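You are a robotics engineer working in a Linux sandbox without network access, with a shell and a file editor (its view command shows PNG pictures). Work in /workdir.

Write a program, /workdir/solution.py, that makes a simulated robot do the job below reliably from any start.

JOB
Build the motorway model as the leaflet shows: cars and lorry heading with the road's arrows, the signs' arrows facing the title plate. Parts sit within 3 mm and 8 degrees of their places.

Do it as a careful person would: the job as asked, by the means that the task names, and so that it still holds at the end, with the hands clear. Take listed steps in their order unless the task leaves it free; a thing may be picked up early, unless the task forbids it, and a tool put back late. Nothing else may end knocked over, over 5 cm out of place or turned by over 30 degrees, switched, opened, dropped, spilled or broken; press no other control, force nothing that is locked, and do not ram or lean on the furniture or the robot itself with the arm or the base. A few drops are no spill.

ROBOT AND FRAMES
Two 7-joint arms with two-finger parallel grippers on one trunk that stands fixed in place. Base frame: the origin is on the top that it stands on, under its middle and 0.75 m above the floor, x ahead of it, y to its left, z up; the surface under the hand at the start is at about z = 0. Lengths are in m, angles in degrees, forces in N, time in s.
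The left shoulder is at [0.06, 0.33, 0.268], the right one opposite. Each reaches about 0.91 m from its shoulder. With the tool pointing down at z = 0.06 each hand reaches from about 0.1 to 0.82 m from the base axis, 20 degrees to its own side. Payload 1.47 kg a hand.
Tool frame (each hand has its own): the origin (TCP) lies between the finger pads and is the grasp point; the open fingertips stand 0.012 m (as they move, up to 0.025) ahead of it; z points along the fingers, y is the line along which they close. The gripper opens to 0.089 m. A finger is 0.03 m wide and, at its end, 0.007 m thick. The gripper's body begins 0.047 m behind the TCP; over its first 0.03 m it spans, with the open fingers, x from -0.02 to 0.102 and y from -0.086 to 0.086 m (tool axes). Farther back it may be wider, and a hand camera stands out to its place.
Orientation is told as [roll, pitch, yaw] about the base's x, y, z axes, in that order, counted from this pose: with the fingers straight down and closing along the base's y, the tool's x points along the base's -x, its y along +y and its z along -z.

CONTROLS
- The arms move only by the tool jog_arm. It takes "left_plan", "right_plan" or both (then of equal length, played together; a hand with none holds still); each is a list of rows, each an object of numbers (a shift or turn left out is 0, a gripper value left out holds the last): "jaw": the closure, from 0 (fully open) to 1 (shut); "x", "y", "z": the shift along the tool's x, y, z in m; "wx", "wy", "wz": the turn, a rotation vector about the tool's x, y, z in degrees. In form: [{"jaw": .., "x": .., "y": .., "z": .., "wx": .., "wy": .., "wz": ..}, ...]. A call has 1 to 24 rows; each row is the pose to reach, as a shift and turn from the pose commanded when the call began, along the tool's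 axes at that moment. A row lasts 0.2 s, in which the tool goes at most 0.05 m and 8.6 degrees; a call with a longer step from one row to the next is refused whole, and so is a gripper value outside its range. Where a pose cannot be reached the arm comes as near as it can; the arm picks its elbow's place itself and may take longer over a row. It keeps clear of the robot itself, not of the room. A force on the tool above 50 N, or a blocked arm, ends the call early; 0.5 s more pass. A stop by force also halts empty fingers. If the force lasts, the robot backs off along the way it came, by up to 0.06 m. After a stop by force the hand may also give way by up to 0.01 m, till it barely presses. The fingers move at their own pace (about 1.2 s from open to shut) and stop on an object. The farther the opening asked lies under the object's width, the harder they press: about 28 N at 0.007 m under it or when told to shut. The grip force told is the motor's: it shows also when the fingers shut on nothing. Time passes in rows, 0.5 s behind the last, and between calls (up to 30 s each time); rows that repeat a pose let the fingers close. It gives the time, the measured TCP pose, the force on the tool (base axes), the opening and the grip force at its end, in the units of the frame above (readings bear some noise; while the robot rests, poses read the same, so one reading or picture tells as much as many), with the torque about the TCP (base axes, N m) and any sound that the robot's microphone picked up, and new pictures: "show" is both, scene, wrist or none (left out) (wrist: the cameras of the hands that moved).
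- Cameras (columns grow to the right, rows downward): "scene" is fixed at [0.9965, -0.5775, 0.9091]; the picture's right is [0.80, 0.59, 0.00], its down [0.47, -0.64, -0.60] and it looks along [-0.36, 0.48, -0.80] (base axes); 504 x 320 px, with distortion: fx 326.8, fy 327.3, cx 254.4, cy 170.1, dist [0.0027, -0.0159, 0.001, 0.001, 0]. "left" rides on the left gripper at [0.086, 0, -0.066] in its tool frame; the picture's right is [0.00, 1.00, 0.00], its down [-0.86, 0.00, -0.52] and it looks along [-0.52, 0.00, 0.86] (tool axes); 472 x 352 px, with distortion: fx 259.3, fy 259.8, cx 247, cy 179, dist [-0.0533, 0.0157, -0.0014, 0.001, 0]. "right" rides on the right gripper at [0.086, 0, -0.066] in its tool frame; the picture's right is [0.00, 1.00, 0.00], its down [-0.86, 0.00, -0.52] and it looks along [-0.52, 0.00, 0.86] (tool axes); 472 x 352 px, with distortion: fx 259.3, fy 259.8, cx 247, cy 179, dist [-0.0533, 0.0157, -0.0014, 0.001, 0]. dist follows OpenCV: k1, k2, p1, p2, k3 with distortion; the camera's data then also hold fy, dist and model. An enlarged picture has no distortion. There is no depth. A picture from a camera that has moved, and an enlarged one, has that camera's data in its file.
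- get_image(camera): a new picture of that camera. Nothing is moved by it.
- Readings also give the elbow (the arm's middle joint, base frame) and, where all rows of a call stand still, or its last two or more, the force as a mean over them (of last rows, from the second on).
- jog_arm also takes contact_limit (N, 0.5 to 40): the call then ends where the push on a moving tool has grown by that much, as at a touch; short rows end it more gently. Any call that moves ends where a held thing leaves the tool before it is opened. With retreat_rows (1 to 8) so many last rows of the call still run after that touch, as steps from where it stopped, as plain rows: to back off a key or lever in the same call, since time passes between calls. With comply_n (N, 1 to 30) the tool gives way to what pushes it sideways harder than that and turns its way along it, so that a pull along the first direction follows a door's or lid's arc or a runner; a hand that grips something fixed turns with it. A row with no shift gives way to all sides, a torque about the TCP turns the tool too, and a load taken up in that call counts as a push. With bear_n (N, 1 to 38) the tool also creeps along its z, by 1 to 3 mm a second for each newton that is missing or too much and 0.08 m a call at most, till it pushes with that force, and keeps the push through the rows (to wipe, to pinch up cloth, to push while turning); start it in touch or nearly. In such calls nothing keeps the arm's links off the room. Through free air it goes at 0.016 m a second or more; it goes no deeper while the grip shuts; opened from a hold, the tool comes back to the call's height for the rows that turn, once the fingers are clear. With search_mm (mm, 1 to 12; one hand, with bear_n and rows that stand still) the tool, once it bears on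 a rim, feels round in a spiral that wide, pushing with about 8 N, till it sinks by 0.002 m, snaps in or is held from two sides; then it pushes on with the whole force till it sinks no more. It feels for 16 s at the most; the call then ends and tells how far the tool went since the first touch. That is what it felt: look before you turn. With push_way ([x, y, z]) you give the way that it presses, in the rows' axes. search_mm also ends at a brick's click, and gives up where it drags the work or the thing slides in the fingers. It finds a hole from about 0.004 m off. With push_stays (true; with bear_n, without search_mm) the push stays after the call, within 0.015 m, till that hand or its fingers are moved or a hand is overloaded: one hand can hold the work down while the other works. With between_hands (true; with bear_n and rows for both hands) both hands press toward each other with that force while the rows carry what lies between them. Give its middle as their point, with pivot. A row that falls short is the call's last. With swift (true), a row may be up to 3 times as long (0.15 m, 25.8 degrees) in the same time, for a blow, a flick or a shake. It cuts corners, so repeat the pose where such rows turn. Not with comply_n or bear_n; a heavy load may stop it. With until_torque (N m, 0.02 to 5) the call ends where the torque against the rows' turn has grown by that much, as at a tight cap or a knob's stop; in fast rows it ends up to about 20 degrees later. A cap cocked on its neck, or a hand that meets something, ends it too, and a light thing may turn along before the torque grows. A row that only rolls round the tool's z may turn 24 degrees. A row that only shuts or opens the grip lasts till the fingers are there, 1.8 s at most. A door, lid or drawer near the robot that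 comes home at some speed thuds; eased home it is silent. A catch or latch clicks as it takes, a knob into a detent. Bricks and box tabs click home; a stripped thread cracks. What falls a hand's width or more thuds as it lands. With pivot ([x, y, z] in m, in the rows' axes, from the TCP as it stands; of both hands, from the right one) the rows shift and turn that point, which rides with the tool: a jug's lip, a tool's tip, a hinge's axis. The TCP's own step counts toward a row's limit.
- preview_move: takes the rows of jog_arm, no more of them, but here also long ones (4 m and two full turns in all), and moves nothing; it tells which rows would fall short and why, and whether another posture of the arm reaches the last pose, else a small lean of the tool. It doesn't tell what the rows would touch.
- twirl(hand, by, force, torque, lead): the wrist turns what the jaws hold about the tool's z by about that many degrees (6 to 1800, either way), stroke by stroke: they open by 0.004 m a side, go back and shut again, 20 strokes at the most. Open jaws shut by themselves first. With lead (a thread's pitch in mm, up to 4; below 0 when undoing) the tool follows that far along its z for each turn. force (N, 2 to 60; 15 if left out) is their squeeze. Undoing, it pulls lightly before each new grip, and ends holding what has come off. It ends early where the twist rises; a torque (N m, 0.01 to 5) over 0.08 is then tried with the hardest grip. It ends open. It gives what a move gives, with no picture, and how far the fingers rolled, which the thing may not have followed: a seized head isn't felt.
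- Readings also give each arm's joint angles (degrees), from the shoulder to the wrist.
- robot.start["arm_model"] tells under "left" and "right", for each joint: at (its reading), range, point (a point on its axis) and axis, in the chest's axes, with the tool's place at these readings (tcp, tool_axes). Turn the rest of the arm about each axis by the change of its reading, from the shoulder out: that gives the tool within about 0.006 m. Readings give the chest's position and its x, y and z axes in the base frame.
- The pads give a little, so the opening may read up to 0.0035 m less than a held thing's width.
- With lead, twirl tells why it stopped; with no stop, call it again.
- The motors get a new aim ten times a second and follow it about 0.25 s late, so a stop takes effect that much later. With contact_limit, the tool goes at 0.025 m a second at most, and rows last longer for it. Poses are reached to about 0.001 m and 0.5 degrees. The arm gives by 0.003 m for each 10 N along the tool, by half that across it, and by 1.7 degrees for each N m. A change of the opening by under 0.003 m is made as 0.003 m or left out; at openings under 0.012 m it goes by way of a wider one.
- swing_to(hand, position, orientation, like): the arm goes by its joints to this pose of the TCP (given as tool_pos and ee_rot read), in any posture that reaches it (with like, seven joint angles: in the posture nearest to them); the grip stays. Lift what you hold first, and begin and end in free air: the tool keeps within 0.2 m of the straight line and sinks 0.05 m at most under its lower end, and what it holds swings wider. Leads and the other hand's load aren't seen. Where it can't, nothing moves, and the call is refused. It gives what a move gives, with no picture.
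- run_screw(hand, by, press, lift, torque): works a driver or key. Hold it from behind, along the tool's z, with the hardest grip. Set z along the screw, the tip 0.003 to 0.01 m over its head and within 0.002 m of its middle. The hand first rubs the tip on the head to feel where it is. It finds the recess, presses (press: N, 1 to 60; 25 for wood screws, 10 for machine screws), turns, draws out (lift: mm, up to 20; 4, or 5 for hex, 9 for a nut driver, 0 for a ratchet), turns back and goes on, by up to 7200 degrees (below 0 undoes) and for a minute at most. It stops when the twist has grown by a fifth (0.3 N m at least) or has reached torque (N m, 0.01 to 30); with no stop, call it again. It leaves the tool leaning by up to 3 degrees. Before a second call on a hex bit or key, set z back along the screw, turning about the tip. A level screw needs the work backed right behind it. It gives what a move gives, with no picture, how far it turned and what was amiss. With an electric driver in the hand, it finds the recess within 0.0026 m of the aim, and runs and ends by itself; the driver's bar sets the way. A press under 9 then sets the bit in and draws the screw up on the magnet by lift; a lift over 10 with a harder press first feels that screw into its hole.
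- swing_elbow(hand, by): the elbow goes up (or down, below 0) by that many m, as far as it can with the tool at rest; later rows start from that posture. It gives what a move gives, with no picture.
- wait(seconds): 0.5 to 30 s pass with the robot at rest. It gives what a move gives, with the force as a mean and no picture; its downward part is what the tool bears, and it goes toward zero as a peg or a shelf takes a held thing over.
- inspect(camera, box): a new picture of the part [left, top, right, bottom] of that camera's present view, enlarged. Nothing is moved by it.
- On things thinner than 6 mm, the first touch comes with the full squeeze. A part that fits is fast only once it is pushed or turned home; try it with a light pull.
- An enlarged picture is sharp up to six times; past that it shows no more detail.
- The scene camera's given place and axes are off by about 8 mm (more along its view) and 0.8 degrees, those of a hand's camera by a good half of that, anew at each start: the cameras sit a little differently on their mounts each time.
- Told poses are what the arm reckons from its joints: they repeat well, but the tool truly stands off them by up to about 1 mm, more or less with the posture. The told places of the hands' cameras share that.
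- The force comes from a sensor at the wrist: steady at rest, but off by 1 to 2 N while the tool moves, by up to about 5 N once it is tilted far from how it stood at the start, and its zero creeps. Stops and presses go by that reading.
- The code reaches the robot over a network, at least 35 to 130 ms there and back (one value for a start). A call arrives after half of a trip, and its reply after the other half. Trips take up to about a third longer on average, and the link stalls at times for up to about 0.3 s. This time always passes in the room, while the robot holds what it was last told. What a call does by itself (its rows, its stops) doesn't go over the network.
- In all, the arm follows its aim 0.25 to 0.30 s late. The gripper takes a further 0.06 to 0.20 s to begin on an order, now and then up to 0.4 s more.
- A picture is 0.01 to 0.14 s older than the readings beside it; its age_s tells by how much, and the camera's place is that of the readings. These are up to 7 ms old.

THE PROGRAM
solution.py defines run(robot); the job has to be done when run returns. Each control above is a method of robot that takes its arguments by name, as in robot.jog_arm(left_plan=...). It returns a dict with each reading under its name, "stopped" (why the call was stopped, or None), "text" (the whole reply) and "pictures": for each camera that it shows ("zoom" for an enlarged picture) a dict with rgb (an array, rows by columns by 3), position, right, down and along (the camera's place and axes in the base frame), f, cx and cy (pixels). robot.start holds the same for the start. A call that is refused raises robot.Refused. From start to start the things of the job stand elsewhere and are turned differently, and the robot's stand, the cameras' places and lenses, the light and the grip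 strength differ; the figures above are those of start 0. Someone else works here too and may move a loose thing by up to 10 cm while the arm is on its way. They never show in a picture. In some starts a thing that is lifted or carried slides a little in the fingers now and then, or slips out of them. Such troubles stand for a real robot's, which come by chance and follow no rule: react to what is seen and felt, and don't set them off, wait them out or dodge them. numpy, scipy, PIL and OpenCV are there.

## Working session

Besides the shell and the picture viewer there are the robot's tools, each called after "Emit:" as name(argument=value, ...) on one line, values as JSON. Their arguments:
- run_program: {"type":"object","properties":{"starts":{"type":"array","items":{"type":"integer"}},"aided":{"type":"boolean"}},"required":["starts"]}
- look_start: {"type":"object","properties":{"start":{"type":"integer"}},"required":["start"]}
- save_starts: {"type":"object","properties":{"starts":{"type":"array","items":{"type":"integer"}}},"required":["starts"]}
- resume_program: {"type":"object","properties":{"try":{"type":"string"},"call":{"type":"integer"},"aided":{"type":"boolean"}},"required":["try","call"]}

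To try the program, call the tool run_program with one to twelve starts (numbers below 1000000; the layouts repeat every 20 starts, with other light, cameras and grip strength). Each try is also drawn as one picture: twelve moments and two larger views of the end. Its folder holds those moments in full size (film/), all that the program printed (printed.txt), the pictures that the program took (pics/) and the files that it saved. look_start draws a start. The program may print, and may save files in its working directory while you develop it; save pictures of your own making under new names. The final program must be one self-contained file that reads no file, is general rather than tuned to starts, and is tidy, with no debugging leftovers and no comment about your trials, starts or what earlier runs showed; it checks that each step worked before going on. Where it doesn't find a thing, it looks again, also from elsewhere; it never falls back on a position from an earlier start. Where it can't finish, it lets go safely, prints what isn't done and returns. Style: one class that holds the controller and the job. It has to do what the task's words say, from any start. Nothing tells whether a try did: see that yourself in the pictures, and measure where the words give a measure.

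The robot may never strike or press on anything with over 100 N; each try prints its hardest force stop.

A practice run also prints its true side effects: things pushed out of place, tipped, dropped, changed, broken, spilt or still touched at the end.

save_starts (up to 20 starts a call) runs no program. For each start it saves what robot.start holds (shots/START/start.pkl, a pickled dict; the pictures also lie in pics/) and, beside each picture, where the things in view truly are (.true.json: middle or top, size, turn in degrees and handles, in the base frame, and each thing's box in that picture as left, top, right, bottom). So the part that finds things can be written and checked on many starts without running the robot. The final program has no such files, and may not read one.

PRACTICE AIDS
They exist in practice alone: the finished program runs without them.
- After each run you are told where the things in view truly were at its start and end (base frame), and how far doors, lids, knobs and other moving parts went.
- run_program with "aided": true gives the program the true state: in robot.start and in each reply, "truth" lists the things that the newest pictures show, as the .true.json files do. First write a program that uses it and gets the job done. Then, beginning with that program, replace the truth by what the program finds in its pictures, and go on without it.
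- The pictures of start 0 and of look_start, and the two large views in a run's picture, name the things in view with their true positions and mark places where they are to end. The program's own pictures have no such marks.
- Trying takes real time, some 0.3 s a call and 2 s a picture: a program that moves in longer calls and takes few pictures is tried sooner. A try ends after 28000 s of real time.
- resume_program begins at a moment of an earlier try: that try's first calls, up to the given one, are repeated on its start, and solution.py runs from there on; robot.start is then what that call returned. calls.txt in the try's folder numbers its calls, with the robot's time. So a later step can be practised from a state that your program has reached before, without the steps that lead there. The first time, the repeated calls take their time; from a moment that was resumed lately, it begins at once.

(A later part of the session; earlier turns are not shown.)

```bash
cd /workdir; cat src/c_vision.py src/d_search.py
```

```text
# ---------------------------------------------------------------- pictures

DARK = 25.0  # added to the brightness that contrasts are measured against


def project(view, points):
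    """Pixels and depths of points given in the camera's axes."""
    depth = np.maximum(points[..., 2], 1e-3)
    return points[..., :2] / depth[..., None] * view.f + view.centre, depth


def in_picture(view, pixels, border=2):
    rows, columns = view.image.shape[:2]
    return ((pixels[..., 0] > border) & (pixels[..., 0] < columns - 1 - border)
            & (pixels[..., 1] > border) & (pixels[..., 1] < rows - 1 - border))


def hidden(planes, points, eye, margin):
    """Whether a solid, swollen by the margin, stands between the points and the eye."""
    near = points @ planes[:, :3].T + planes[:, 3] - margin
    far = planes[:, :3] @ eye + planes[:, 3] - margin
    crossing = near / np.where(np.abs(near - far) < 1e-12, 1e-12, near - far)
    enters = np.where(near > 0, np.where(far > 0, 2, crossing), 0).max(1)
    return enters < np.where((near <= 0) & (far > 0), crossing, 1).min(1)


def unblocked(points, eye, blockers):
    """Which points no blocker, a shape with its pose in the points' axes, hides."""
    clear = np.ones(len(points), bool)
    for shape, pose in blockers:
        back = inverse(pose)
        spots, source = carry(back, points), carry(back, eye[None])[0]
        miss = np.linalg.norm(np.cross(shape.middle - source, unit(spots - source)), axis=1)
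        near = np.flatnonzero(miss < np.linalg.norm(shape.size) / 2 + 2 * MM)
        for planes in shape.planes if len(near) else ():
            clear[near[hidden(planes, spots[near], source, 0.8 * MM)]] = False
    return clear


def facing_edges(shape, eye, index=slice(None)):
    """For one eye or many: which edge samples show, where they lie and which way is across them."""
    sight = unit(eye[..., None, :] - shape.points[index])
    one, two = (shape.one[index] * sight).sum(-1), (shape.two[index] * sight).sum(-1)
    rim = (one > 0) != (two > 0)
    across = unit(np.cross(shape.along[index], sight))
    across *= np.where((across * shape.out[index]).sum(-1) < 0, -1, 1)[..., None]
    bulge = np.where(rim[..., None], across, shape.out[index])
    shown = rim | shape.sharp[index] & (np.minimum(one, two) > 0.15)
    return shown, shape.points[index] + shape.rounding[index, None] * bulge, across


def visible(shape, pose, view, points, shown, owner=-1):
    """Which of the shown points lie in the view, hidden by no solid but their owner."""
    seen = inverse(view.pose) @ pose
    eye = inverse(seen)[:3, 3]
    pixels, depth = project(view, carry(seen, points))
    keep = shown & in_picture(view, pixels, 3) & (depth > 0.02)
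    for k, planes in enumerate(shape.planes):
        rest = keep & (owner != k)
        keep[rest] = ~hidden(planes, points[rest], eye, -0.25 * MM)
    blockers = [(other, inverse(pose) @ place) for other, place in view.blockers]
    keep[keep] = unblocked(points[keep], eye, blockers)
    return keep, pixels[keep], depth[keep]


def outline(shape, pose, view):
    """The edge samples that the view shows, with pixels, normals and how a step moves them."""
    seen = inverse(view.pose) @ pose
    shown, points, across = facing_edges(shape, inverse(seen)[:3, 3])
    keep, pixels, depth = visible(shape, pose, view, points, shown, shape.owner)
    across, points = across[keep], points[keep]
    tilt = (across @ seen[:3, :3].T)[:, :2]
    gain = view.f / depth / np.linalg.norm(tilt, axis=1)
    return Record(index=np.flatnonzero(keep), pixels=pixels, normals=unit(tilt), gain=gain,
                  slope=np.c_[across, np.cross(points, across)] * gain[:, None])


def contrast(view, line, brighter, reach):
    """How sharply the picture changes across each edge sample, pixel by pixel along its normal."""
    steps = np.arange(-reach - 3, reach + 4)
    along = line.normals[:, ::-1] * [-1, 1]
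    profile = 0
    for aside in (-1.5, 0, 1.5):
        spots = (line.pixels + aside * along)[:, None] + steps[:, None] * line.normals[:, None]
        profile = profile + cv2.remap(view.image, spots.astype(np.float32), None, cv2.INTER_LINEAR,
                                      borderMode=cv2.BORDER_REPLICATE)
    light = profile[..., 0]
    change = (profile[:, 2:-4] - profile[:, 4:-2]) / 2
    ridge = (light[:, 2:-4] + light[:, 3:-3] + light[:, 4:-2]) / 6 - (light[:, :-6] + light[:, 6:]) / 4
    kind = brighter[:, None]
    strength = np.where(kind == 0, np.linalg.norm(change, axis=2),
                        np.sign(kind) * np.where(np.abs(kind) == RIDGE, ridge, change[..., 0]))
    return np.maximum(strength, 0) / (light.mean(1, keepdims=True) + 3 * DARK)


def match(view, line, brighter, spread):
    """Each sample's distance to the likeliest edge within about the spread (pixels), and that
    edge's worth from 0 to 1."""
    reach = int(2.5 * spread) + 2
    strength = contrast(view, line, brighter, reach)
    before, here, after = strength[:, :-2], strength[:, 1:-1], strength[:, 2:]
    peak = (here >= before) & (here > after)
    place = np.arange(1 - reach, reach) + np.clip(
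        0.5 * (after - before) / np.maximum(2 * here - before - after, 1e-6), -0.5, 0.5)
    worth = peak * here ** 2 / (here ** 2 + view.faint ** 2)
    rank = worth * (here + 1e-6) ** 0.3 * np.exp(-0.5 * (place / spread) ** 2)
    best = np.arange(len(rank)), rank.argmax(1)
    return place[best], worth[best]


def fit(shape, pose, views, guess, weights, spreads=(3, 2, 1, 0.5, 0.3)):
    """Moves a pose till the shape's edges lie on those in the views.

    The guess holds the pose with its weights; the spreads (mm) tell how far off the edges are
    sought in each round."""
    result = Record(pose=pose, weights=np.zeros((6, 6)), support=0.0, count=0)
    for spread in spreads:
        slopes, gaps, worths, scales = [], [], [], []
        for view in views:
            line = outline(shape, result.pose, view)
            if len(line.index):
                scale = max(spread * MM * np.median(line.gain), 0.9)
                gap, worth = match(view, line, shape.brighter[line.index], scale)
                slopes.append(line.slope), gaps.append(gap), worths.append(worth)
                scales.append(np.full(len(gap), scale))
        if not slopes:
            break
        slope, gap, worth, scale = map(np.concatenate, (slopes, gaps, worths, scales))
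        pull, step = offset(result.pose, guess), np.zeros(6)
        for narrowing in (1.0, 0.8, 0.6, 0.6):
            weight = worth / (1 + ((gap - slope @ step) / (narrowing * scale)) ** 2) ** 2 / scale ** 2
            result.weights = slope.T @ (slope * weight[:, None]) / 2
            step = np.linalg.solve(result.weights + weights, slope.T @ (weight * gap) / 2 + weights @ pull)
        result.pose, result.count = nudged(result.pose, step), len(gap)
        result.support = np.mean(worth * np.exp(-0.5 * ((gap - slope @ step) / scale) ** 2))
    return result


def with_blockers(view, blockers):
    return Record(**{**vars(view), "blockers": blockers, "clear": None})


def showing(shape, pose, views):
    """The nearest few of the views that have a shape at this pose in their picture."""
    middle = middle_of(shape, pose)
    near = [view for view in views if np.linalg.norm(view.pose[:3, 3] - middle) < 0.55
            and in_picture(view, project(view, carry(inverse(view.pose), middle[None])[0])[0], 0)]
    return sorted(near, key=lambda view: np.linalg.norm(view.pose[:3, 3] - middle) / view.f)[:4]


def camera_pose(picture):
    axes = np.array([picture["right"], picture["down"], picture["along"]]).T
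    return frame(picture["position"], Rotation.from_matrix(axes).as_matrix())


def develop(picture, cast=0.0):
    """A view without distortion, as brightness and two colour differences. The cast is the hue
    that the camera adds."""
    rgb, f, centre = picture["rgb"], picture["f"], np.array([picture["cx"], picture["cy"]])
    if "dist" in picture:
        lens = np.array([[f, 0, centre[0]], [0, picture["fy"], centre[1]], [0, 0, 1]])
        ideal = np.array([[f, 0, centre[0]], [0, f, centre[1]], [0, 0, 1]])
        rgb = cv2.undistort(rgb, lens, np.array(picture["dist"], float), None, ideal)
    smooth = cv2.GaussianBlur(rgb.astype(np.float32), (0, 0), 0.7)
    image = smooth @ np.float32([[0.3, 1, 0.5], [0.5, -1, 0.5], [0.2, 0, -1]])
    change = np.linalg.norm(image[:, 2:] - image[:, :-2], axis=2) / 2
    grain = np.median(change / (image[:, 1:-1, 0] + DARK))
    return Record(rgb=smooth, image=image, f=f, centre=centre, faint=max(2 * grain, 0.008), maps={},
                  cast=cast, pose=camera_pose(picture), blockers=[], clear=None)


# ---------------------------------------------------------------- searching

# Each paint looks like some mix of two colours, give or take a spread in hue.
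PAINTS = {
    "grey": ((99, 118, 131), (125, 126, 122), 0.08), "white": ((122, 141, 153), (150, 151, 146), 0.08),
    "dark": ((33, 38, 45), (42, 42, 42), 0.12), "road": ((50, 58, 66), (70, 73, 74), 0.08),
    "grass": ((42, 75, 36), (68, 85, 62), 0.1), "green": ((40, 85, 36), (58, 80, 52), 0.11),
    "red": ((150, 32, 30), (95, 55, 55), 0.14), "yellow": ((170, 140, 25), (135, 120, 60), 0.12),
    "blue": ((22, 58, 122), (70, 100, 145), 0.14), "teal": ((8, 85, 58), (52, 90, 74), 0.13),
    "orange": ((165, 88, 15), (150, 105, 50), 0.13), "brown": ((52, 44, 38), (46, 44, 42), 0.09),
    "azure": ((15, 70, 112), (54, 100, 144), 0.14), "mat": ((76, 71, 60), (160, 122, 80), 0.06),
}
ROAD_HUE = np.array([-0.11, 0.09])
BINS = 8  # directions of edges


def hue(rgb):
    logs = np.log(np.asarray(rgb, np.float32) + 8)
    return logs[..., ::2] - logs[..., 1:2]


def swell(image, radius):
    size = 2 * int(radius) + 1
    return cv2.dilate(image, cv2.getStructuringElement(cv2.MORPH_ELLIPSE, (size, size)))


def paint_map(view, paint):
    """How well each pixel agrees with a paint, from 0 to 1."""
    if paint not in view.maps:
        first, second, spread = PAINTS[paint]
        away, way = hue(view.rgb) - view.cast - hue(first), hue(second) - hue(first)
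        away -= np.clip(away @ way / (way @ way), 0, 1)[..., None] * way
        misfit = (away ** 2).sum(-1) / spread ** 2
        lighter = np.log((view.rgb.sum(-1) + 24) / (sum(first) + 24))
        misfit += (np.maximum(lighter - 0.7, 0) / 0.5) ** 2 * (paint in ("dark", "brown"))
        misfit += (np.maximum(-lighter - 0.8, 0) / 0.3) ** 2
        view.maps[paint] = np.exp(-misfit / 2).astype(np.float32)
    return view.maps[paint]


def road_cast(base, pose, view):
    """The hue that a camera adds, going by the colour of the road."""
    pixels = visible(base, pose, view, base.skin, base.paint == "road")[1]
    return np.median(sample(np.moveaxis(hue(view.rgb), -1, 0), pixels), axis=1) - ROAD_HUE


def edge_maps(view, radius):
    """For each direction, how clear an edge runs that way within the radius of each pixel."""
    if radius not in view.maps:
        dx, dy = (cv2.Sobel(view.image, -1, *order, ksize=1) / 2 for order in ((1, 0), (0, 1)))
        double = (dx * dx - dy * dy).sum(-1) + 2j * (dx * dy).sum(-1)
        strength = np.sqrt(np.abs(double)) / (view.image[..., 0] + DARK)
        angle = np.angle(double) / 2
        grid = np.stack(np.meshgrid(*map(np.arange, strength.shape[::-1])), -1).astype(np.float32)
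        normal = np.stack([np.cos(angle), np.sin(angle)], -1).astype(np.float32)
        worth = strength ** 2 / (strength ** 2 + (2 * view.faint) ** 2)
        for side in (1, -1):
            worth *= strength >= cv2.remap(strength, grid + side * normal, None, cv2.INTER_LINEAR)
        maps = np.array([swell((worth * np.maximum(np.cos(2 * (angle - k * np.pi / BINS)), 0) ** 2)
                               .astype(np.float32), radius) for k in range(BINS)])
        maps = np.array([cv2.GaussianBlur(m, (0, 0), 0.4 * radius) for m in maps])
        maps -= 0.5 * cv2.GaussianBlur(maps.mean(0), (0, 0), 3.0 * radius)
        view.maps[radius] = maps.astype(np.float16)
    return view.maps[radius]


def direction_bins(normals):
    return np.round(np.arctan2(normals[..., 1], normals[..., 0]) * BINS / np.pi).astype(int) % BINS


def sample(image, pixels):
    rows, columns = image.shape[-2:]
    return image[..., np.clip(pixels[..., 1] + 0.5, 0, rows - 1).astype(int),
                 np.clip(pixels[..., 0] + 0.5, 0, columns - 1).astype(int)]


def sees(view, points, border=6):
    """Which points near the table the view shows past what blocks it."""
    if view.clear is None:
        rows, columns = view.image.shape[:2]
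        pixels = np.stack(np.meshgrid(np.arange(0, columns, 4), np.arange(0, rows, 4)), -1)
        rays = np.insert((pixels - view.centre) / view.f, 2, 1, -1) @ view.pose[:3, :3].T
        eye = view.pose[:3, 3]
        ground = eye + rays * (eye[2] - 0.025) / np.maximum(-rays[..., 2:], 0.1)
        view.clear = unblocked(ground.reshape(-1, 3), eye, view.blockers).reshape(pixels.shape[:2])
    pixels, depth = project(view, carry(inverse(view.pose), points))
    return in_picture(view, pixels, border) & sample(view.clear, pixels / 4), pixels, depth


def unexplained(line, view, background):
    """Which edge samples do not run along an edge of the shapes behind them."""
    free = np.ones(len(line.index), bool)
    for other in (outline(shape, pose, view) for shape, pose in background):
        between = line.pixels[:, None] - other.pixels
        free &= ~((np.abs((between * other.normals).sum(-1)) < 2.5)
                  & (np.linalg.norm(between, axis=-1) < 4 * MM * other.gain + 1)
                  & (np.abs(line.normals @ other.normals.T) > 0.95)).any(1)
    return free


def appraise(shape, pose, views, background=()):
    """How well the edges and colours in the views bear out a pose, and how much of it they show.
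    Edges that the background explains do not count."""
    edges, colours, share = [], [], 0.0
    for view in views:
        line = outline(shape, pose, view)
        sight = unit((inverse(pose) @ view.pose)[:3, 3] - shape.skin)
        front = (shape.normals * sight).sum(1) > 0.25
        keep, pixels, _ = visible(shape, pose, view, shape.skin, front)
        free = np.flatnonzero(unexplained(line, view, background))
        if len(free) and keep.any():
            radius = int(np.clip(shape.slack * np.median(line.gain), 1, 3))
            found = sample(edge_maps(view, radius), line.pixels)
            edges.append(found[direction_bins(line.normals[free]), free])
            colours += [sample(paint_map(view, paint), pixels[shape.paint[keep] == paint])
                        for paint in np.unique(shape.paint[keep])]
            share += keep.sum() / front.sum()
    if not edges:
        return Record(edges=0.0, colours=0.0, share=0.0, score=0.0)
    edges, colours = np.concatenate(edges).mean(dtype=float), np.concatenate(colours).mean(dtype=float)
    return Record(edges=edges, colours=colours, share=share, score=max(edges, 0) * np.sqrt(colours))


def match_tile(shape, poses, spots, view, step):
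    """Scores the poses, moved to each of some spots that lie close together, in one view."""
    seen = inverse(view.pose) @ frame(spots.mean(0)) @ poses
    eyes = inverse(seen)[:, :3, 3]
    known, pixels, depth = sees(view, np.r_[spots, spots.mean(0)[None]] + middle_of(shape, poses[0]))
    radius = max(int(round(0.7 * step * view.f / depth[-1])), 1)
    rows, columns = view.image.shape[:2]

    def mean(maps, layers, points, shown):
        shown[:, 0] = True
        pose, index = np.nonzero(shown)
        at = np.round(project(view, carry(seen, points))[0][pose, index]).astype(np.int32)
        moved = np.round(pixels[:-1] - pixels[-1]).astype(np.int32)
        u, v = (at[:, 0] + moved[:, :1]).clip(0, columns - 1), (at[:, 1] + moved[:, 1:]).clip(0, rows - 1)
        values = maps.take((layers[pose, index].astype(np.int32) * rows + v) * columns + u)
        counts = shown.sum(1)
        return np.add.reduceat(values, np.cumsum(counts) - counts, 1, np.float32) / counts

    shown, points, across = facing_edges(shape, eyes, slice(None, None, len(shape.points) // 200 + 1))
    edges = mean(edge_maps(view, radius), direction_bins(across @ seen[:, :3, :3].swapaxes(1, 2)),
                 points, shown)
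    some = slice(None, None, len(shape.skin) // 80 + 1)
    paints, layers = np.unique(shape.paint[some], return_inverse=True)
    shown = (shape.normals[some] * unit(eyes[:, None] - shape.skin[some])).sum(-1) > 0.25
    colours = mean(np.array([paint_map(view, paint) for paint in paints]),
                   np.broadcast_to(layers, shown.shape), shape.skin[some], shown)
    return known[:-1, None] * np.maximum(edges, 0) * np.sqrt(colours), known[:-1]


def sift(shape, rest, spots, views, step):
    """The spots where the views show the shape's main colour, and edges near by."""
    paints, counts = np.unique(shape.paint, return_counts=True)
    votes, looks = np.zeros(len(spots)), np.zeros(len(spots))
    for view in views:
        known, pixels, depth = sees(view, spots + middle_of(shape, rest))
        if known.any():
            scale = view.f / np.median(depth[known])
            painted = swell(paint_map(view, paints[counts.argmax()]), 1.3 * step * scale + 1)
            width = 2 * int((0.5 * np.median(shape.size) + step) * scale) + 1
            lively = cv2.dilate(edge_maps(view, 1).astype(np.float32).max(0), np.ones((width, width)))
            votes += known * sample((painted > 0.4) & (lively > 0.45), pixels)
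            looks += known
    return spots[votes > 0.6 * looks]


def propose(shape, rest, sweep, spots, views, step):
    """Likely poses with their scores: the shape at rest on one of the spots, which are a step
    apart, and turned by up to the sweep (degrees)."""
    radius = np.linalg.norm(carry(rest, shape.corners)[:, :2], axis=1).max()
    count = int(np.ceil(np.radians(sweep) * radius / (1.5 * step))) + 1
    poses = turn("z", np.arange(count) * sweep / count) @ rest
    tiles = np.unique(np.floor(spots[:, :2] / (9 * step)), axis=0, return_inverse=True)[1].ravel()
    known, _, depths = map(np.array, zip(*[sees(view, spots + middle_of(shape, rest)) for view in views]))
    detail = known * np.array([[view.f] for view in views]) / depths
    found = []
    for tile in (tiles == k for k in np.unique(tiles)):
        results = [match_tile(shape, poses, spots[tile], views[k], step)
                   for k in np.argsort(-detail[:, tile].sum(1))[:2] if known[k, tile].any()]
        if results:
            scores = sum(r[0] for r in results) / (sum(r[1] for r in results)[:, None] + 0.3)
            for sector in np.array_split(np.arange(count), min(count, max(sweep // 90, 1))):
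                pose = sector[scores[:, sector].max(0).argmax()]
                spot = scores[:, pose].argmax()
                found.append((scores[spot, pose], frame(spots[tile][spot]) @ poses[pose]))
    return found


def best_fit(shape, guesses, views, millimetres, degrees, spreads, parent=np.eye(4)):
    """The best of the fits from some guesses, with its score. The guesses may be off by so much
    along and about the parent's axes; the first is preferred a little."""
    results = []
    for guess in guesses:
        weights = trust(millimetres, degrees, inverse(parent) @ guess)
        found = fit(shape, guess, views, guess, weights, spreads)
        verdict = appraise(shape, found.pose, views)
        found.score, found.share = verdict.score, verdict.share
        results.append(found)
    return max(results, key=lambda found: found.score + 0.02 * (found is results[0]))


def likeliest(proposals, count):
    return [pose for _, pose in sorted(proposals, key=lambda proposal: -proposal[0])[:count]]


def seek(shape, rest, sweep, spots, views, step):
    """The best fit of a large thing that rests on one of the spots, in views that may be some
    millimetres off."""
    guesses = likeliest(propose(shape, rest, sweep, spots, views, step), 8)
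    return best_fit(shape, guesses or [frame(spots.mean(0)) @ rest], views, (15, 15, 8), (0.7, 0.7, 5),
                    step / MM * np.array([1.2, 0.9, 0.6, 0.4, 0.3]))


def levelled(rest, pose):
    """The nearest pose that is the rest, shifted and turned on the level."""
    upright = pose @ inverse(rest)
    return shift(*upright[:2, 3]) @ turn("z", heading(upright)) @ rest


def overlap(one, pose, other, other_pose):
    """The share of one shape's skin that lies in or on another shape."""
    points = carry(inverse(other_pose) @ pose, one.skin[::3])
    return np.any([inside(planes, points, 1.5 * MM) for planes in other.planes], axis=0).mean()


def clash(one, pose, other, other_pose):
    """Whether two shapes take up the same room."""
    return max(overlap(one, pose, other, other_pose), overlap(other, other_pose, one, pose)) > 0.1


def mark_sighting(kind, pose, views):
    """How unevenly bright the line of a kind's mark is, if the views show that it is there;
    -1 if they show that it is not; else 0."""
    if not kind.mark:
        return 0
    start, end = kind.mark.corners
    across = np.cross(unit(end - start), kind.mark.normal) * MM
    points = np.concatenate([np.linspace(start, end, 45) + k * across for k in (-1.5, 0, 1.5)])
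    best, uneven = 0.6, np.nan
    for view in views:
        sight = (inverse(pose) @ view.pose)[:3, 3] - points.mean(0)
        facing = unit(sight) @ kind.mark.normal
        detail = facing * view.f * MM / np.linalg.norm(sight)
        if facing < 0.4 or detail < best:
            continue
        found = best_fit(kind.shape, [pose], [view], 1, 0.5, (1.5, 0.8, 0.5))
        keep, pixels, _ = visible(kind.shape, found.pose, view, points, np.ones(len(points), bool))
        if found.score > 0.33 and keep.all():
            light = sample(view.image[..., 0], pixels).reshape(3, -1).mean(0)
            light = np.convolve(light, np.array([1, 2, 3, 3, 2, 1]) / 12, "valid")
            shading = np.linspace(light[:3].mean(), light[-3:].mean(), len(light))
            best, uneven = detail, np.ptp(light - shading) / (light.mean() + DARK)
    return uneven if uneven > 0.26 and best > 0.85 else -1 if uneven < 0.16 else 0


def open_ways(kind, fits, views):
    """Of the fits of a part each way round, those that the views leave open, the best first; and
    the normals of the faces that have yet to be seen to tell them apart."""
    fits = sorted(fits, key=lambda found: -found.score - 0.03 * found.pose[2, 2])
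    if not kind.mark:
        fits = [found for found in fits if found.score > fits[0].score - 0.09]
        return fits, [side * fits[0].pose[:3, 0] for side in (1, -1) if len(fits) > 1]
    fits = [found for found in fits if found.score > fits[0].score - 0.15]
    marks = [mark_sighting(kind, found.pose, views) for found in fits]
    if max(marks) > 0:
        return [fits[np.argmax(marks)]], []
    unseen = [found for found, mark in zip(fits, marks) if mark == 0]
    normals = [found.pose[:3, :3] @ kind.mark.normal for found in unseen]
    return (sorted(unseen or fits, key=lambda found: -round(found.pose[2, 2])),
            [normal for normal in normals if normal[2] > -0.5])
```

```bash
cd /workdir; cat src/e_arms.py; sed -n 1,330p src/f_builder.py
```

```text
# ---------------------------------------------------------------- arms and grippers

FULL_OPENING = 0.089
PLAY = 0.011  # how much wider than a part the fingers open
STAND_OFF = 0.085  # how far ahead of the tool a part is when it is looked at before a grip
DRAW_BACK = 0.075  # about how far the tool then is from the grip
CAMERA = np.array([0.086, 0.0, -0.066])
WRIST = (0.247, 0.076)  # how far the wrist's axis lies behind the tool's origin, and aside
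ARM_LENGTH = 0.643
LINK_RADIUS = 0.048
# Twists of the upper arm, with their costs. The last two turn the shoulder right round.
TWISTS = ((-25, 0.2), (-50, 0.5), (-155, 1.2), (-125, 1.5))
DOWN = turn("y", 180)
# Boxes round the gripper's body, the wrist and the camera (mm, tool axes, the half with y > 0).
BODY = [((-27, 0, -100), (27, 54, -47)), ((-40, 0, -165), (40, 55, -100)),
        ((-46, 0, -290), (46, 46, -165)), ((-62, 0, -127), (-34, 20, -83)),
        ((70, 0, -106), (114, 20, -63)), ((27, 0, -135), (90, 10, -90))]


def arm_model(start, name):
    """An arm at the start. Its camera is told to sit at the mount; the lens is the pose of the
    true camera in the told one's axes."""
    model = start["arm_model"][name]
    chest = frame(start["chest position"], np.transpose(start["chest axes"]))
    tool = chest @ frame(model["tcp"], Rotation.from_matrix(np.transpose(model["tool_axes"])).as_matrix())
    return Record(name=name, zero=np.radians(model["at"]), limits=np.radians(model["range"]).T,
                  points=carry(chest, np.array(model["point"])),
                  axes=unit(np.array(model["axis"]) @ chest[:3, :3].T), tool=tool,
                  mount=inverse(tool) @ camera_pose(start["pictures"][name]), lens=np.eye(4),
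                  cast=np.zeros(2), sightings=0, aim=tool, load=None, regrip=False, parked=False,
                  failures=[])


def forward(arm, joints):
    """For rows of joint angles: the tool's pose, and a point and the axis of each joint."""
    turns = ((joints - arm.zero)[..., None] * arm.axes).reshape(-1, 3)
    turns = Rotation.from_rotvec(turns).as_matrix().reshape(-1, 7, 3, 3)
    axes, place = np.tile(np.eye(3), (len(joints), 1, 1)), np.zeros(3)
    points, directions = [], []
    for k in range(7):
        points.append(axes @ arm.points[k] + place), directions.append(axes @ arm.axes[k])
        axes = axes @ turns[:, k]
        place = points[-1] - axes @ arm.points[k]
    return frame(place, axes) @ arm.tool, np.stack(points, 1), np.stack(directions, 1)


def reach(arm, tools, near=None, twist=0.0):
    """Joint angles for tool poses, elbow up, and the strain of each posture (infinite where
    the pose is out of reach). They change as little as may be from the joints near, as they do in
    rows; without these, the upper arm has the given twist."""
    if near is None:
        x, y = (tools[:, :3, 3] - 0.2 * tools[:, :3, 2] - arm.points[0]).T[:2]
        joints = np.tile([0, 0.3 * np.cos(twist), twist, 1.5, 0, 1.2, 0], (len(tools), 1))
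        joints[:, 0] = np.arctan2(y, x) * arm.axes[0, 2] - twist
        roll = inverse(forward(arm, joints)[0]) @ tools
        joints[:, 6] = (np.arctan2(roll[:, 1, 0] - roll[:, 0, 1], roll[:, 0, 0] + roll[:, 1, 1])
                        * (arm.axes[6] @ arm.tool[:3, 2]))
    else:
        joints = np.array(np.broadcast_to(near, (len(tools), 7)))
    for _ in range(12):
        now, points, axes = forward(arm, joints)
        error = np.c_[tools[:, :3, 3] - now[:, :3, 3],
                      0.15 * np.cross(now[:, :3, :3], tools[:, :3, :3], axis=1).sum(2)]
        slopes = np.concatenate([np.cross(axes, now[:, None, :3, 3] - points), 0.3 * axes], 2)
        slopes[:, 2] *= near is not None
        square = slopes.swapaxes(1, 2) @ slopes
        step = (slopes @ np.linalg.solve(square + 1e-4 * np.eye(6), error[..., None]))[..., 0]
        joints += step / np.maximum(np.abs(step).max(1, keepdims=True) / 0.5, 1)
        joints[:, 3] = np.maximum(joints[:, 3], np.radians(30))
    if near is None:
        joints[:, 1:] = (joints[:, 1:] + np.pi) % (2 * np.pi) - np.pi
    spare = np.minimum(joints - arm.limits[0], arm.limits[1] - joints).min(1)
    agility = np.sqrt(np.abs(np.linalg.eigvalsh(square)[:, 0]))
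    strain = 0.5 * shortfall(spare / np.radians(20)) + 0.3 * shortfall(agility / 0.06)
    return joints, np.where((np.linalg.norm(error, axis=1) < MM) & (spare > 0), strain, np.inf)


def links(arm, joints):
    """The middles of balls that fill the upper arm, the underside of its bracket, the forearm and
    the wrist."""
    _, points, axes = forward(arm, joints)
    shoulder, upper = points[:, 1], unit(points[:, 2] - points[:, 1])
    bracket = [shoulder - 0.018 * UP + along * upper + aside * axes[:, 1] * arm.axes[0, 2]
               for along, aside in product((0, 0.04, 0.08, 0.11), (0, 0.035, 0.065, 0.095))]
    wrist = [points[:, 5] + aside * axes[:, 5] for aside in (-0.05, 0, 0.05)]
    return np.stack([*bracket, *np.linspace(shoulder, points[:, 2], 9)[3:],
                     *np.linspace(points[:, 3], points[:, 4], 9), *wrist], 1)


def cargo(arm, but=None):
    """Points on what the arm holds, in tool axes, unless that is the part to leave out."""
    if arm.load is None or arm.load is but:
        return np.zeros((0, 3))
    cloud = arm.load.shape.cloud
    return carry(arm.held, cloud[::len(cloud) // 150 + 1])


def shortfall(share):
    """The cost of having only this share of the room that is wished."""
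    return (1 / np.clip(share, 0.05, 1) - 1) ** 2


def fingertip(opening):
    """How far the fingertips stand ahead of the tool's origin."""
    return np.sqrt(0.055 ** 2 - (opening / 2 - 0.009) ** 2) - 0.0297


def finger_boxes(opening):
    """Boxes round one finger, from its pad back to its knuckle."""
    half, tip = opening / 2 / MM, fingertip(opening) / MM
    knuckle = 38 + 55 * np.sin(np.arcsin((half - 9) / 55) + 0.54)
    return np.array([((-16, half, tip - 41), (16, half + 7, tip)),
                     ((-9, half, tip - 41), (9, half + 13, tip - 9)),
                     ((-15, half, tip - 75), (15, half + 18, tip - 39)),
                     ((-8, half, tip - 75), (8, half + 33, tip - 46)),
                     ((-8, half, -90), (8, knuckle, tip - 57))]) * MM


def gripper(shut, opened=0.0, drawn_back=0.0):
    """Boxes round the half of the gripper with y > 0, as it opens and then draws back."""
    one, two = finger_boxes(shut), finger_boxes(max(opened, shut))
    fingers = np.stack([np.minimum(one, two)[:, 0], np.maximum(one, two)[:, 1]], 1)
    boxes = np.concatenate([fingers, np.array(BODY) * MM])
    boxes[:, 0, 2] -= drawn_back
    return boxes


def lattice(boxes):
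    """Points on the gripper's boxes and on their mirror images."""
    points = np.concatenate([
        list(product(*[np.linspace(a, b, 2 + int((b - a) / step)) for a, b in box.T]))
        for box, step in zip(boxes, [0.02] + [0.06] * len(boxes))])
    return np.concatenate([points, points * [1, -1, 1]])


def gripper_gap(points, boxes):
    """The distance of points, in tool axes, from the gripper."""
    return box_gap(np.where([False, True, False], np.abs(points), points), boxes)


@lru_cache(None)
def fingers(millimetres):
    """The shape of both fingers at this opening, as far as they block the camera."""
    return build([block("dark", x, sorted(side * y), z) for side in (1, -1)
                  for x, y, z in finger_boxes(millimetres * MM).swapaxes(1, 2) / MM], (), 10, 20)


def grips_of(kind):
    """For each pair of faces of a kind of part: its width, how far the fingers open for it, the
    tool's poses in the part's axes and the cost of each."""
    if kind.grips is None:
        kind.grips = []
        for hold in kind.holds:
            width = hold[1] * MM
            opened = max(width + PLAY, 0.016)
            poses, costs = map(np.concatenate, zip(*[
                grips_at(kind.shape, hold, opened, tilt, flip)
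                for tilt, flip in product(range(-180, 180, 15), (0, 180))]))
            kind.grips += [Record(width=width, opened=opened, poses=turned @ poses, costs=costs)
                           for turned in kind.turns[:(kind.folds + 1) // 2]]
    return kind.grips


def grips_at(shape, hold, opened, tilt, flip):
    """Grips from one direction; they cost more as the pads get less of the faces, or get them
    off balance."""
    name, width, one, two, extra = hold
    axis = "xyz".index(name)
    face = np.array(list(product(*[np.linspace(a, b, 2 + int((b - a) / 2.5)) for a, b in (one, two)])))
    face = np.insert(face, axis, width / 2 if name == "z" else 0, 1)
    across = {"x": turn("z", 90), "y": np.eye(4), "z": turn("x", 90)}[name]
    axes = (across @ turn("y", 180 + tilt) @ turn("z", flip))[:3, :3]
    x, _, z = ((face - face.mean(0)) @ axes).T
    steps = int((x.max() + 10) / 6)
    aside, depth = np.array(list(product(
        np.arange(-steps, steps + 1) * 6.0,
        np.arange(z.min() + 2.5, z.max() + 13, max(1.5, z.max() / 6))))).T
    bite = np.minimum(15 - np.abs(x - aside[:, None]), depth[:, None] - z)
    touch = (bite > 0) & (depth[:, None] - z < 40)
    count = np.maximum(touch.sum(1), 1)
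    most = len(face) * min(1, 30 / (one[1] - one[0])) * min(1, 40 / (two[1] - two[0]))
    lever = np.linalg.norm(touch @ face[:, :2] / count[:, None], axis=1)
    cost = (extra + 1.2 * np.maximum(1 - count / most, 0) + (lever / 20) ** 2
            + (5 / np.maximum((bite * touch).max(1), 0.1)) ** 2
            + 0.3 * ((touch @ x / count - aside) / 15) ** 2 + 0.004 * np.abs(depth))
    places = (face.mean(0) + np.outer(aside, axes[:, 0]) + np.outer(depth, axes[:, 2])) * MM
    cheap = cost < extra + 5.5
    poses = frame(places[cheap] - fingertip(width * MM) * axes[:, 2], axes)
    cloud = carry(inverse(poses), shape.cloud[::len(shape.cloud) // 300 + 1])
    free = ((gripper_gap(cloud - 2 * MM * UP, gripper((width + 2) * MM, opened)).min(1) > 0)
            & (gripper_gap(cloud, gripper(opened, opened, STAND_OFF)).min(1) > 2 * MM))
    return poses[free], cost[cheap][free]


def rough_cost(arm, shape, poses, grips, easy_tilt):
    """A first cost of each grip on a part at each of some poses: the tool's tilt, and infinite
    where the fingers would be in the floor or the wrist too far from the shoulder."""
    upward = np.einsum("pi,gij->pgj", poses[:, 2], grips.poses)
    tilt = np.degrees(np.arccos(np.clip(-upward[..., 2], -1, 1)))
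    lowest = (upward[..., 3] + fingertip(grips.width) * upward[..., 2]
              - 0.016 * np.abs(upward[..., 0]) - grips.opened / 2 * np.abs(upward[..., 1]))
    floor = carry(poses, shape.corners)[..., 2].min(1, keepdims=True)
    span = (carry(inverse(poses), arm.points[:1])
            - grips.poses[:, :3, 3] + WRIST[0] * grips.poses[:, :3, 2])
    along = (span * grips.poses[:, :3, 2]).sum(-1)
    across = np.sqrt(np.maximum((span ** 2).sum(-1) - along ** 2, 0)) - WRIST[1]
    possible = (tilt < 75) & (lowest > floor + 0.7 * MM) & (np.hypot(along, across) < ARM_LENGTH)
    return np.where(possible, (tilt / easy_tilt) ** 2, np.inf)


def stand_off(shape, grip):
    """The grip, drawn back to where the camera has a good view of the part."""
    return grip @ shift(z=middle_of(shape, inverse(grip))[2] - STAND_OFF)


def viewpoints(targets, distances, slants, step=15):
    """Tool poses from which the camera has one of the targets in the middle of its picture."""
    sights = turn("z", np.arange(0, 360, step))[:, None] @ DOWN @ turn("y", 28 - np.array(slants))
    middles = CAMERA + np.outer(distances, turn("y", -28)[:3, 2])
    poses = frame(np.reshape(targets, (-1, 1, 1, 3))) @ sights.reshape(-1, 1, 4, 4) @ frame(-middles)
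    return poses.reshape(-1, 4, 4)


def in_survey_view(points):
    """Whether points, in the camera's axes, lie well within a survey picture and clear of the
    open fingers."""
    x, y = np.moveaxis(points[..., :2] / np.maximum(points[..., 2:], MM), -1, 0)
    return (np.abs(x) < 0.6) & (np.abs(y) < 0.44) & ((y < 0.1) | (np.abs(x) < 0.35 + y / 3))


def in_steps(start, poses, length, degrees=8):
    """The way from a pose through some others, in steps short enough for a row."""
    steps = []
    for pose in poses:
        distance, angle = apart(start, pose)
        count = int(max(distance / length, angle / degrees)) + 1
        steps += list(nudged(start, np.outer(np.arange(1, count + 1) / count, offset(start, pose))))
        start = pose
    return np.array(steps)


# ---------------------------------------------------------------- the job

MAT_TOP, BASE_TOP = 0.006, 0.022
OVER_PARTS, OVER_ALL = 0.11, 0.31  # heights that clear any loose part, and anything on the bench
FOUND, CERTAIN = 0.36, 0.47  # scores at which a fit is believed, and believed without a search
SEARCH_STEP = 0.004
SEARCH_REACH = (0.12, 0.3) + (2.0,) * 5  # how far from its last place a lost part is sought, in turn
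SIGHTINGS = 4  # sightings of the base that have to agree to tell how a camera sits
TRIES = 14  # moves that one place may take
PRESS = 9.0  # enough to push a part home, too little to drag the base along
BENCH_DEPTH = 0.7  # how far back from the middle of the mat there is room for the elbows
OTHER_ARM = np.array([[(-0.1, 0.19, 0.0), (0.21, 0.7, 0.7)]])  # the room that the left arm is parked in
LEAFLET_BULK = np.array([[(-0.212, 0.0, -0.15), (0.212, 0.304, 0.0)]])  # the board and its stand
OPEN_BENCH = np.array([[(-0.2, -0.48, -1.0), (0.42, 0.48, 1.0)],  # round the mat, in its axes
                       [(-0.32, -0.36, -1.0), (0.0, 0.48, 1.0)]])


class Builder:
    """The two arms, what is known about the bench, and the job.

    A step that goes wrong raises InterruptedError and is planned afresh from what is then seen;
    RuntimeError ends the job."""

    def __init__(self, robot):
        self.robot = robot
        self.arms = [arm_model(robot.start, name) for name in HANDS]
        self.read(robot.start)
        kinds = kit()
        self.places = [Record(name=name, pose=shift(x * MM, y * MM, z * MM) @ turn("z", angle),
                              part=None, tries=0) for step in STEPS for name, x, y, z, angle in step]
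        self.parts = [Record(name=place.name, kind=kinds[place.name], shape=kinds[place.name].shape,
                             pose=None, last=None, place=None, sure=False, since=0, searches=2,
                             stagings=0) for place in self.places]
        self.base = Record(shape=model_base([]), rest=shift(z=BASE_TOP), pose=None,
                           pegged=model_base(base_pegs()), pegs=build(base_pegs()))
        self.mat = Record(shape=work_mat(), rest=shift(z=MAT_TOP), pose=None)
        self.leaflet = Record(shape=leaflet(), pose=None)
        self.leaflet.rest = turn("z", 90) @ resting(self.leaflet.shape, turn("x", 60))
        self.covariance = np.kron(np.eye(3), doubt(6, 0.6))  # of the base and the two lenses
        self.views, self.pictures = [], 0
        self.mirages = []  # the names and middles of finds that a closer look did not bear out
        self.lowest = OVER_ALL

    def run(self):
        try:
            self.get_bearings()
            while place := self.next_place():
                place.tries += 1
                if place.tries > TRIES:
                    raise RuntimeError(f"the {place.name} does not get to its place")
                self.attempt(self.work_on, place)
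        except RuntimeError as trouble:
            print("Giving up:", trouble)
        self.finish()

    def attempt(self, step, *arguments):
        try:
            step(*arguments)
            return True
        except (InterruptedError, ValueError, self.robot.Refused) as trouble:
            print("Setback:", trouble)
            return False

    def insist(self, step, *arguments):
        if not any(self.attempt(step, *arguments) for _ in range(4)):
            raise RuntimeError(f"cannot {step.__name__.replace('_', ' ')}")

    def next_place(self):
        """The first empty place; the finished model is looked over before there is none."""
        if all(place.part for place in self.places):
            self.insist(self.look_model_over)
        for place in self.places[::-1]:
            if place.part and not place.part.sure and not self.holder():
                self.attempt(self.check_seat, place.part)
        return next((place for place in self.places if not place.part), None)

    def work_on(self, place):
        """One move towards filling a place."""
        if not self.holder():
            self.find_missing(place)
            for part in self.loose():
                if part.name == place.name and not part.sure:
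                    self.identify(part)
        move = self.plan(place)
        if not move.arm:
            if self.holder():
                self.put_aside(self.holder())
            raise InterruptedError(f"no way to bring a {place.name}")
        if not move.arm.load:
            self.pick(move)
        if move.place:
            self.put_in_place(move)
        else:
            self.put_down(move)

    def finish(self):
        """Lets go of what is held, clears the hands and tells what is not done."""
        for _ in range(3):
            if self.holder():
                self.attempt(self.put_aside, self.holder())
        if self.mat.pose is not None:
            for arm in self.arms * 2:
                self.attempt(self.park, arm)
        empty = [place.name for place in self.places if not place.part]
        print("Not in place: " + ", ".join(empty) if empty else "The model is built.")

    # ------------------------------------------------------------ what is known

    def holder(self):
        return next((arm for arm in self.arms if arm.load), None)

    def standing(self, but=None):
        return [part for part in self.parts if part.pose is not None and part is not but]

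    def loose(self):
        return [part for part in self.standing() if not part.place]

    def missing(self):
        return [part for part in self.parts
                if part.pose is None and all(arm.load is not part for arm in self.arms)]

    def take_off_map(self, part):
        """Notes that a loose part is no longer where it stood."""
        part.last, part.pose, part.searches = part.pose, None, 0

    def set_base(self, pose):
        """Notes where the base is, and so the parts on it."""
        for part in self.standing():
            if part.place:
                part.pose = pose @ inverse(self.base.pose) @ part.pose
        self.base.pose = pose

    def floor(self, points):
        """The height of the base, the mat or the bench under each point."""
        height = np.zeros(points.shape[:-1])
        for thing in (self.mat, self.base):
            over = np.abs(carry(inverse(thing.pose), points)[..., :2]) < thing.shape.size[:2] / 2
            height[over.all(-1)] = thing.rest[2, 3]
        return height

    def obstacles(self, but=None):
        return [(thing.shape, thing.pose) for thing in (self.leaflet, *self.standing(but))
                if thing.pose is not None]

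    # ------------------------------------------------------------ moving

    def read(self, reply):
        """Takes in the readings; tells why the call was stopped, if it was."""
        for arm in self.arms:
            turned = Rotation.from_euler("xyz", reply[f"{arm.name}_ee_rot"], degrees=True)
            arm.pose = frame(reply[f"{arm.name}_tool_pos"], turned.as_matrix()) @ DOWN
            arm.joints = np.radians(reply[f"{arm.name}_joint angles"])
            arm.opening = reply[f"{arm.name}_grip_width"]
        return reply["stopped"]

    def arrive(self, arm, target, reply):
        """Takes in the reply to a move, and notes the aim from which the next rows count."""
        stopped = self.read(reply)
        distance, angle = apart(target, arm.pose)
        there = not stopped and distance < 2 * MM and angle < 1.5
        arm.aim = nudged(target, 0.35 * offset(target, arm.pose)) if there else arm.pose
        return stopped

    def play(self, arm, rows, **options):
        return self.robot.jog_arm(**{f"{arm.name}_plan": rows}, **options)

    def jog(self, arm, poses, stride=0.04, **options):
        """Leads the tool through some poses; tells why it was stopped, if it was."""
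        steps = in_steps(arm.aim, poses, stride)
        for some in np.split(steps, range(23, len(steps), 23)):
            rows = offset(arm.aim, some) * np.repeat([1, 180 / np.pi], 3)
            rows = [dict(zip(("x", "y", "z", "wx", "wy", "wz"), row)) for row in rows.tolist()]
            if stopped := self.arrive(arm, some[-1], self.play(arm, rows, **options)):
                return stopped
        return None

    def swing(self, arm, way):
        """Follows rows of joint angles; tells why it was stopped, if it was."""
        tools = forward(arm, way)[0]
        turned = Rotation.from_matrix((tools[-1] @ DOWN)[:3, :3]).as_euler("xyz", degrees=True)
        try:
            return self.arrive(arm, tools[-1], self.robot.swing_to(
                hand=arm.name, position=tools[-1, :3, 3].tolist(), orientation=turned.tolist(),
                like=np.degrees(way[-1]).tolist()))
        except self.robot.Refused as refusal:
            return self.jog(arm, tools) if np.ptp(way[:, 2]) < 0.3 else str(refusal)

    def open_to(self, arm, opening):
        if abs(arm.opening - opening) > 3 * MM:
            self.read(self.play(arm, [{"jaw": float(np.clip(1 - opening / FULL_OPENING, 0, 1))}]))

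    def elbow_room(self, arm, joints):
        """The share of the wished distance from the wall and the leaflet that the arm's links keep.
        Till the leaflet is found, the bracket of the upper arm has to point backwards."""
        balls = links(arm, joints)
        to_wall = balls[..., 0].min(1) - LINK_RADIUS - (self.mat.pose[0, 3] - BENCH_DEPTH)
        if self.leaflet.pose is None:
            return np.minimum(to_wall / 0.05, (50 - np.abs(np.degrees(joints[:, 0]) - 55)) / 10)
        to_board = box_gap(carry(inverse(self.leaflet.pose), balls), self.leaflet.shape.box).min(1)
        return np.minimum(to_wall / 0.05, (to_board - LINK_RADIUS) / 0.02)

    def stance(self, arm, tools, back, near=None, twist=0.0):
        """Joint angles for tool poses, with their strain and elbow room. These count also where
        the tool is drawn back so far."""
        joints, strain = reach(arm, tools, near, np.radians(twist))
        share = self.elbow_room(arm, joints)
        if back:
            drawn, extra = reach(arm, tools @ shift(z=-back), joints)
            strain += 0.5 * extra + 8 * (drawn - joints)[:, 4] ** 2
            share = np.minimum(share, self.elbow_room(arm, drawn))
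        return joints, strain, share

    def posture(self, arm, tools, back):
        """The best stance for each tool pose; the upper arm is twisted where it would else be
        cramped."""
        joints, strain, share = self.stance(arm, tools, back)
        for twist, extra in TWISTS:
            rows = np.flatnonzero(np.isfinite(strain) & (shortfall(share) > extra))
            if len(rows):
                other, cost, spare = self.stance(arm, tools[rows], back, twist=twist)
                better = cost + extra + shortfall(spare) < strain[rows] + shortfall(share[rows])
                rows = rows[better]
                joints[rows], strain[rows], share[rows] = other[better], cost[better] + extra, spare[better]
        return joints, strain, share

    def room(self, arm, tools, joints, boxes, wish, but=None):
        """The share of the wished distance from all things that the arm keeps at each pose. The
        load counts unless it is the part to leave out."""
        load = carry(tools, cargo(arm, but))
        points = np.concatenate([carry(tools, lattice(boxes)), load], 1)
        gaps = [box_gap(carry(inverse(thing.pose), points), thing.shape.box)
                for thing in (self.mat, self.base)]
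        share = np.min(gaps + [points[..., 2]], axis=(0, 2)) / (wish - 5 * MM)
        mirror = [1, -np.sign(arm.points[0, 1]), 1]
        share = np.minimum(share, box_gap(points * mirror, OTHER_ARM).min(1) / 0.04)
        if self.leaflet.pose is not None:
            gap = box_gap(carry(inverse(self.leaflet.pose), points), LEAFLET_BULK).min(1)
            share = np.min([share, gap / (wish + 0.02), self.elbow_room(arm, joints)], axis=0)
        things = [(part.shape, part.pose) for part in self.standing(but)]
        for shape, pose in things + [(self.base.pegs, self.base.pose)]:
            seen = inverse(tools) @ pose
            near = gripper_gap(middle_of(shape, seen), boxes) < np.linalg.norm(shape.size) / 2 + wish
            if near.any():
                gap = gripper_gap(carry(seen[near], shape.cloud), boxes).min(1)
                share[near] = np.minimum(share[near], gap / wish)
            gap = box_gap(carry(inverse(pose), load), shape.box).min(1, initial=np.inf)
            share = np.minimum(share, gap / wish)
        return share

    def straying(self, tools, boxes):
        """How far the gripper gets from the mat while it is low, to where other things may stand."""
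        points = carry(tools, lattice(boxes)[::3])
        beyond = box_gap(carry(inverse(self.mat.pose), points), OPEN_BENCH)
        return np.minimum(beyond, np.maximum(OVER_ALL - points[..., 2], 0)).max(1)

    def hardship(self, arm, tools, boxes, wish, but=None, back=0.0, near=None):
        """The cost of each tool pose, infinite if it cannot be taken or drawn back from so far,
        and its joint angles, which may have to be near some others."""
        joints, cost, elbow = (self.posture(arm, tools, back) if near is None else
                               self.stance(arm, tools, back, near))
        for failed in arm.failures:
            distance, angle = apart(failed, tools)
            cost += 4 * np.exp(-(distance / 0.12) ** 2 - (angle / 25) ** 2)
        fine = np.flatnonzero(np.isfinite(cost))
        if len(fine):
            share = np.minimum(elbow[fine], self.room(arm, tools[fine], joints[fine], boxes, wish, but))
            cost[fine] += (np.where(share > 0.25, shortfall(share), np.inf)
                           + (self.straying(tools[fine], boxes) / 0.06) ** 2)
        return cost, joints

    def effort(self, arm, tools):
        """The cost of being at each of some poses in free air, and its joint angles."""
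        boxes = gripper(arm.opening)
        cost, joints = self.hardship(arm, tools, boxes, 0.03)
        cost[(tools[:, 2, 3] < self.lowest + 0.02) | (self.straying(tools, boxes) > 0.02)] = np.inf
        return cost + 10 * shortfall(self.elbow_room(arm, joints)), joints

    def easiest(self, arms, tools, costs):
        """The arm and the index of the tool pose for which the costs and the effort are least."""
        cheap, totals = np.argsort(costs)[:400], []
        for arm in arms:
            effort, joints = self.effort(arm, tools[cheap])
            totals.append(costs[cheap] + effort + 0.2 * np.abs(joints - arm.joints).max(1) + arm.parked)
        if not np.isfinite(np.min(totals)):
            raise InterruptedError("no pose to go to")
        which, best = np.unravel_index(np.argmin(totals), np.shape(totals))
        return arms[which], cheap[best]

    def ascent(self, arm, pose, joints, level):
        """The best way from a pose up to where all that the arm carries is above a level: straight
        up, or bending in towards the shoulder."""
        boxes = gripper(arm.opening)
        rise = max(level - carry(pose, np.r_[lattice(boxes), cargo(arm)])[:, 2].min(), 0)
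        inward = unit((arm.points[0] - pose[:3, 3]) * [1, 1, 0])
        done = np.linspace(0, 1, 3 + int(rise / 0.03))[1:, None]
        best = Record(cost=np.inf)
        for pull in (0, 0.06, 0.14, 0.24):
            if best.cost > 6 * pull:
                tools = frame(rise * UP * done * (2 - done) + pull * inward * done ** 2) @ pose
                way, strain = reach(arm, tools, joints)
                share = self.room(arm, tools, way, boxes, 0.01)
                cost = (6 * pull + strain.max() ** 0.5 + shortfall(share).mean()
                        + 2 * np.abs(way - joints)[:, 4].max() ** 2)
                if cost < best.cost:
                    best = Record(cost=cost, tools=tools if rise + pull > 0.004 else [], joints=way[-1])
        return best

    def route(self, arm, goal, joints):
        """The lowest good way to a pose with its joint angles: an ascent, a swing and a descent."""
        boxes = gripper(arm.opening)
        allowed = self.straying(np.array([arm.pose, goal]), boxes).max() + 0.02
        best = Record(cost=np.inf)
        for level in np.arange(self.lowest, 0.42, 0.055):
            if best.cost < 8 * level:
                break
            up, down = self.ascent(arm, arm.pose, arm.joints, level), self.ascent(arm, goal, joints, level)
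            if up.cost + down.cost < best.cost:
                way = np.linspace(up.joints, down.joints, 3 + int(np.abs(up.joints - down.joints).max() / 0.1))
                tools = forward(arm, way)[0]
                share = self.room(arm, tools, way, boxes, 0.03)
                cost = (8 * level + up.cost + down.cost + 5 * shortfall(share.min())
                        + (max(self.straying(tools, boxes).max() - allowed, 0) / 0.02) ** 2)
                if cost < best.cost and share.min() > min(0.45, share[0], share[-1]) - 0.05:
                    best = Record(cost=cost, up=up.tools, way=way, down=down.tools)
        return best

    def travel(self, arm, goal, onward=None):
        """Takes the tool to a pose, with the other arm out of the way. The arm takes the posture
```

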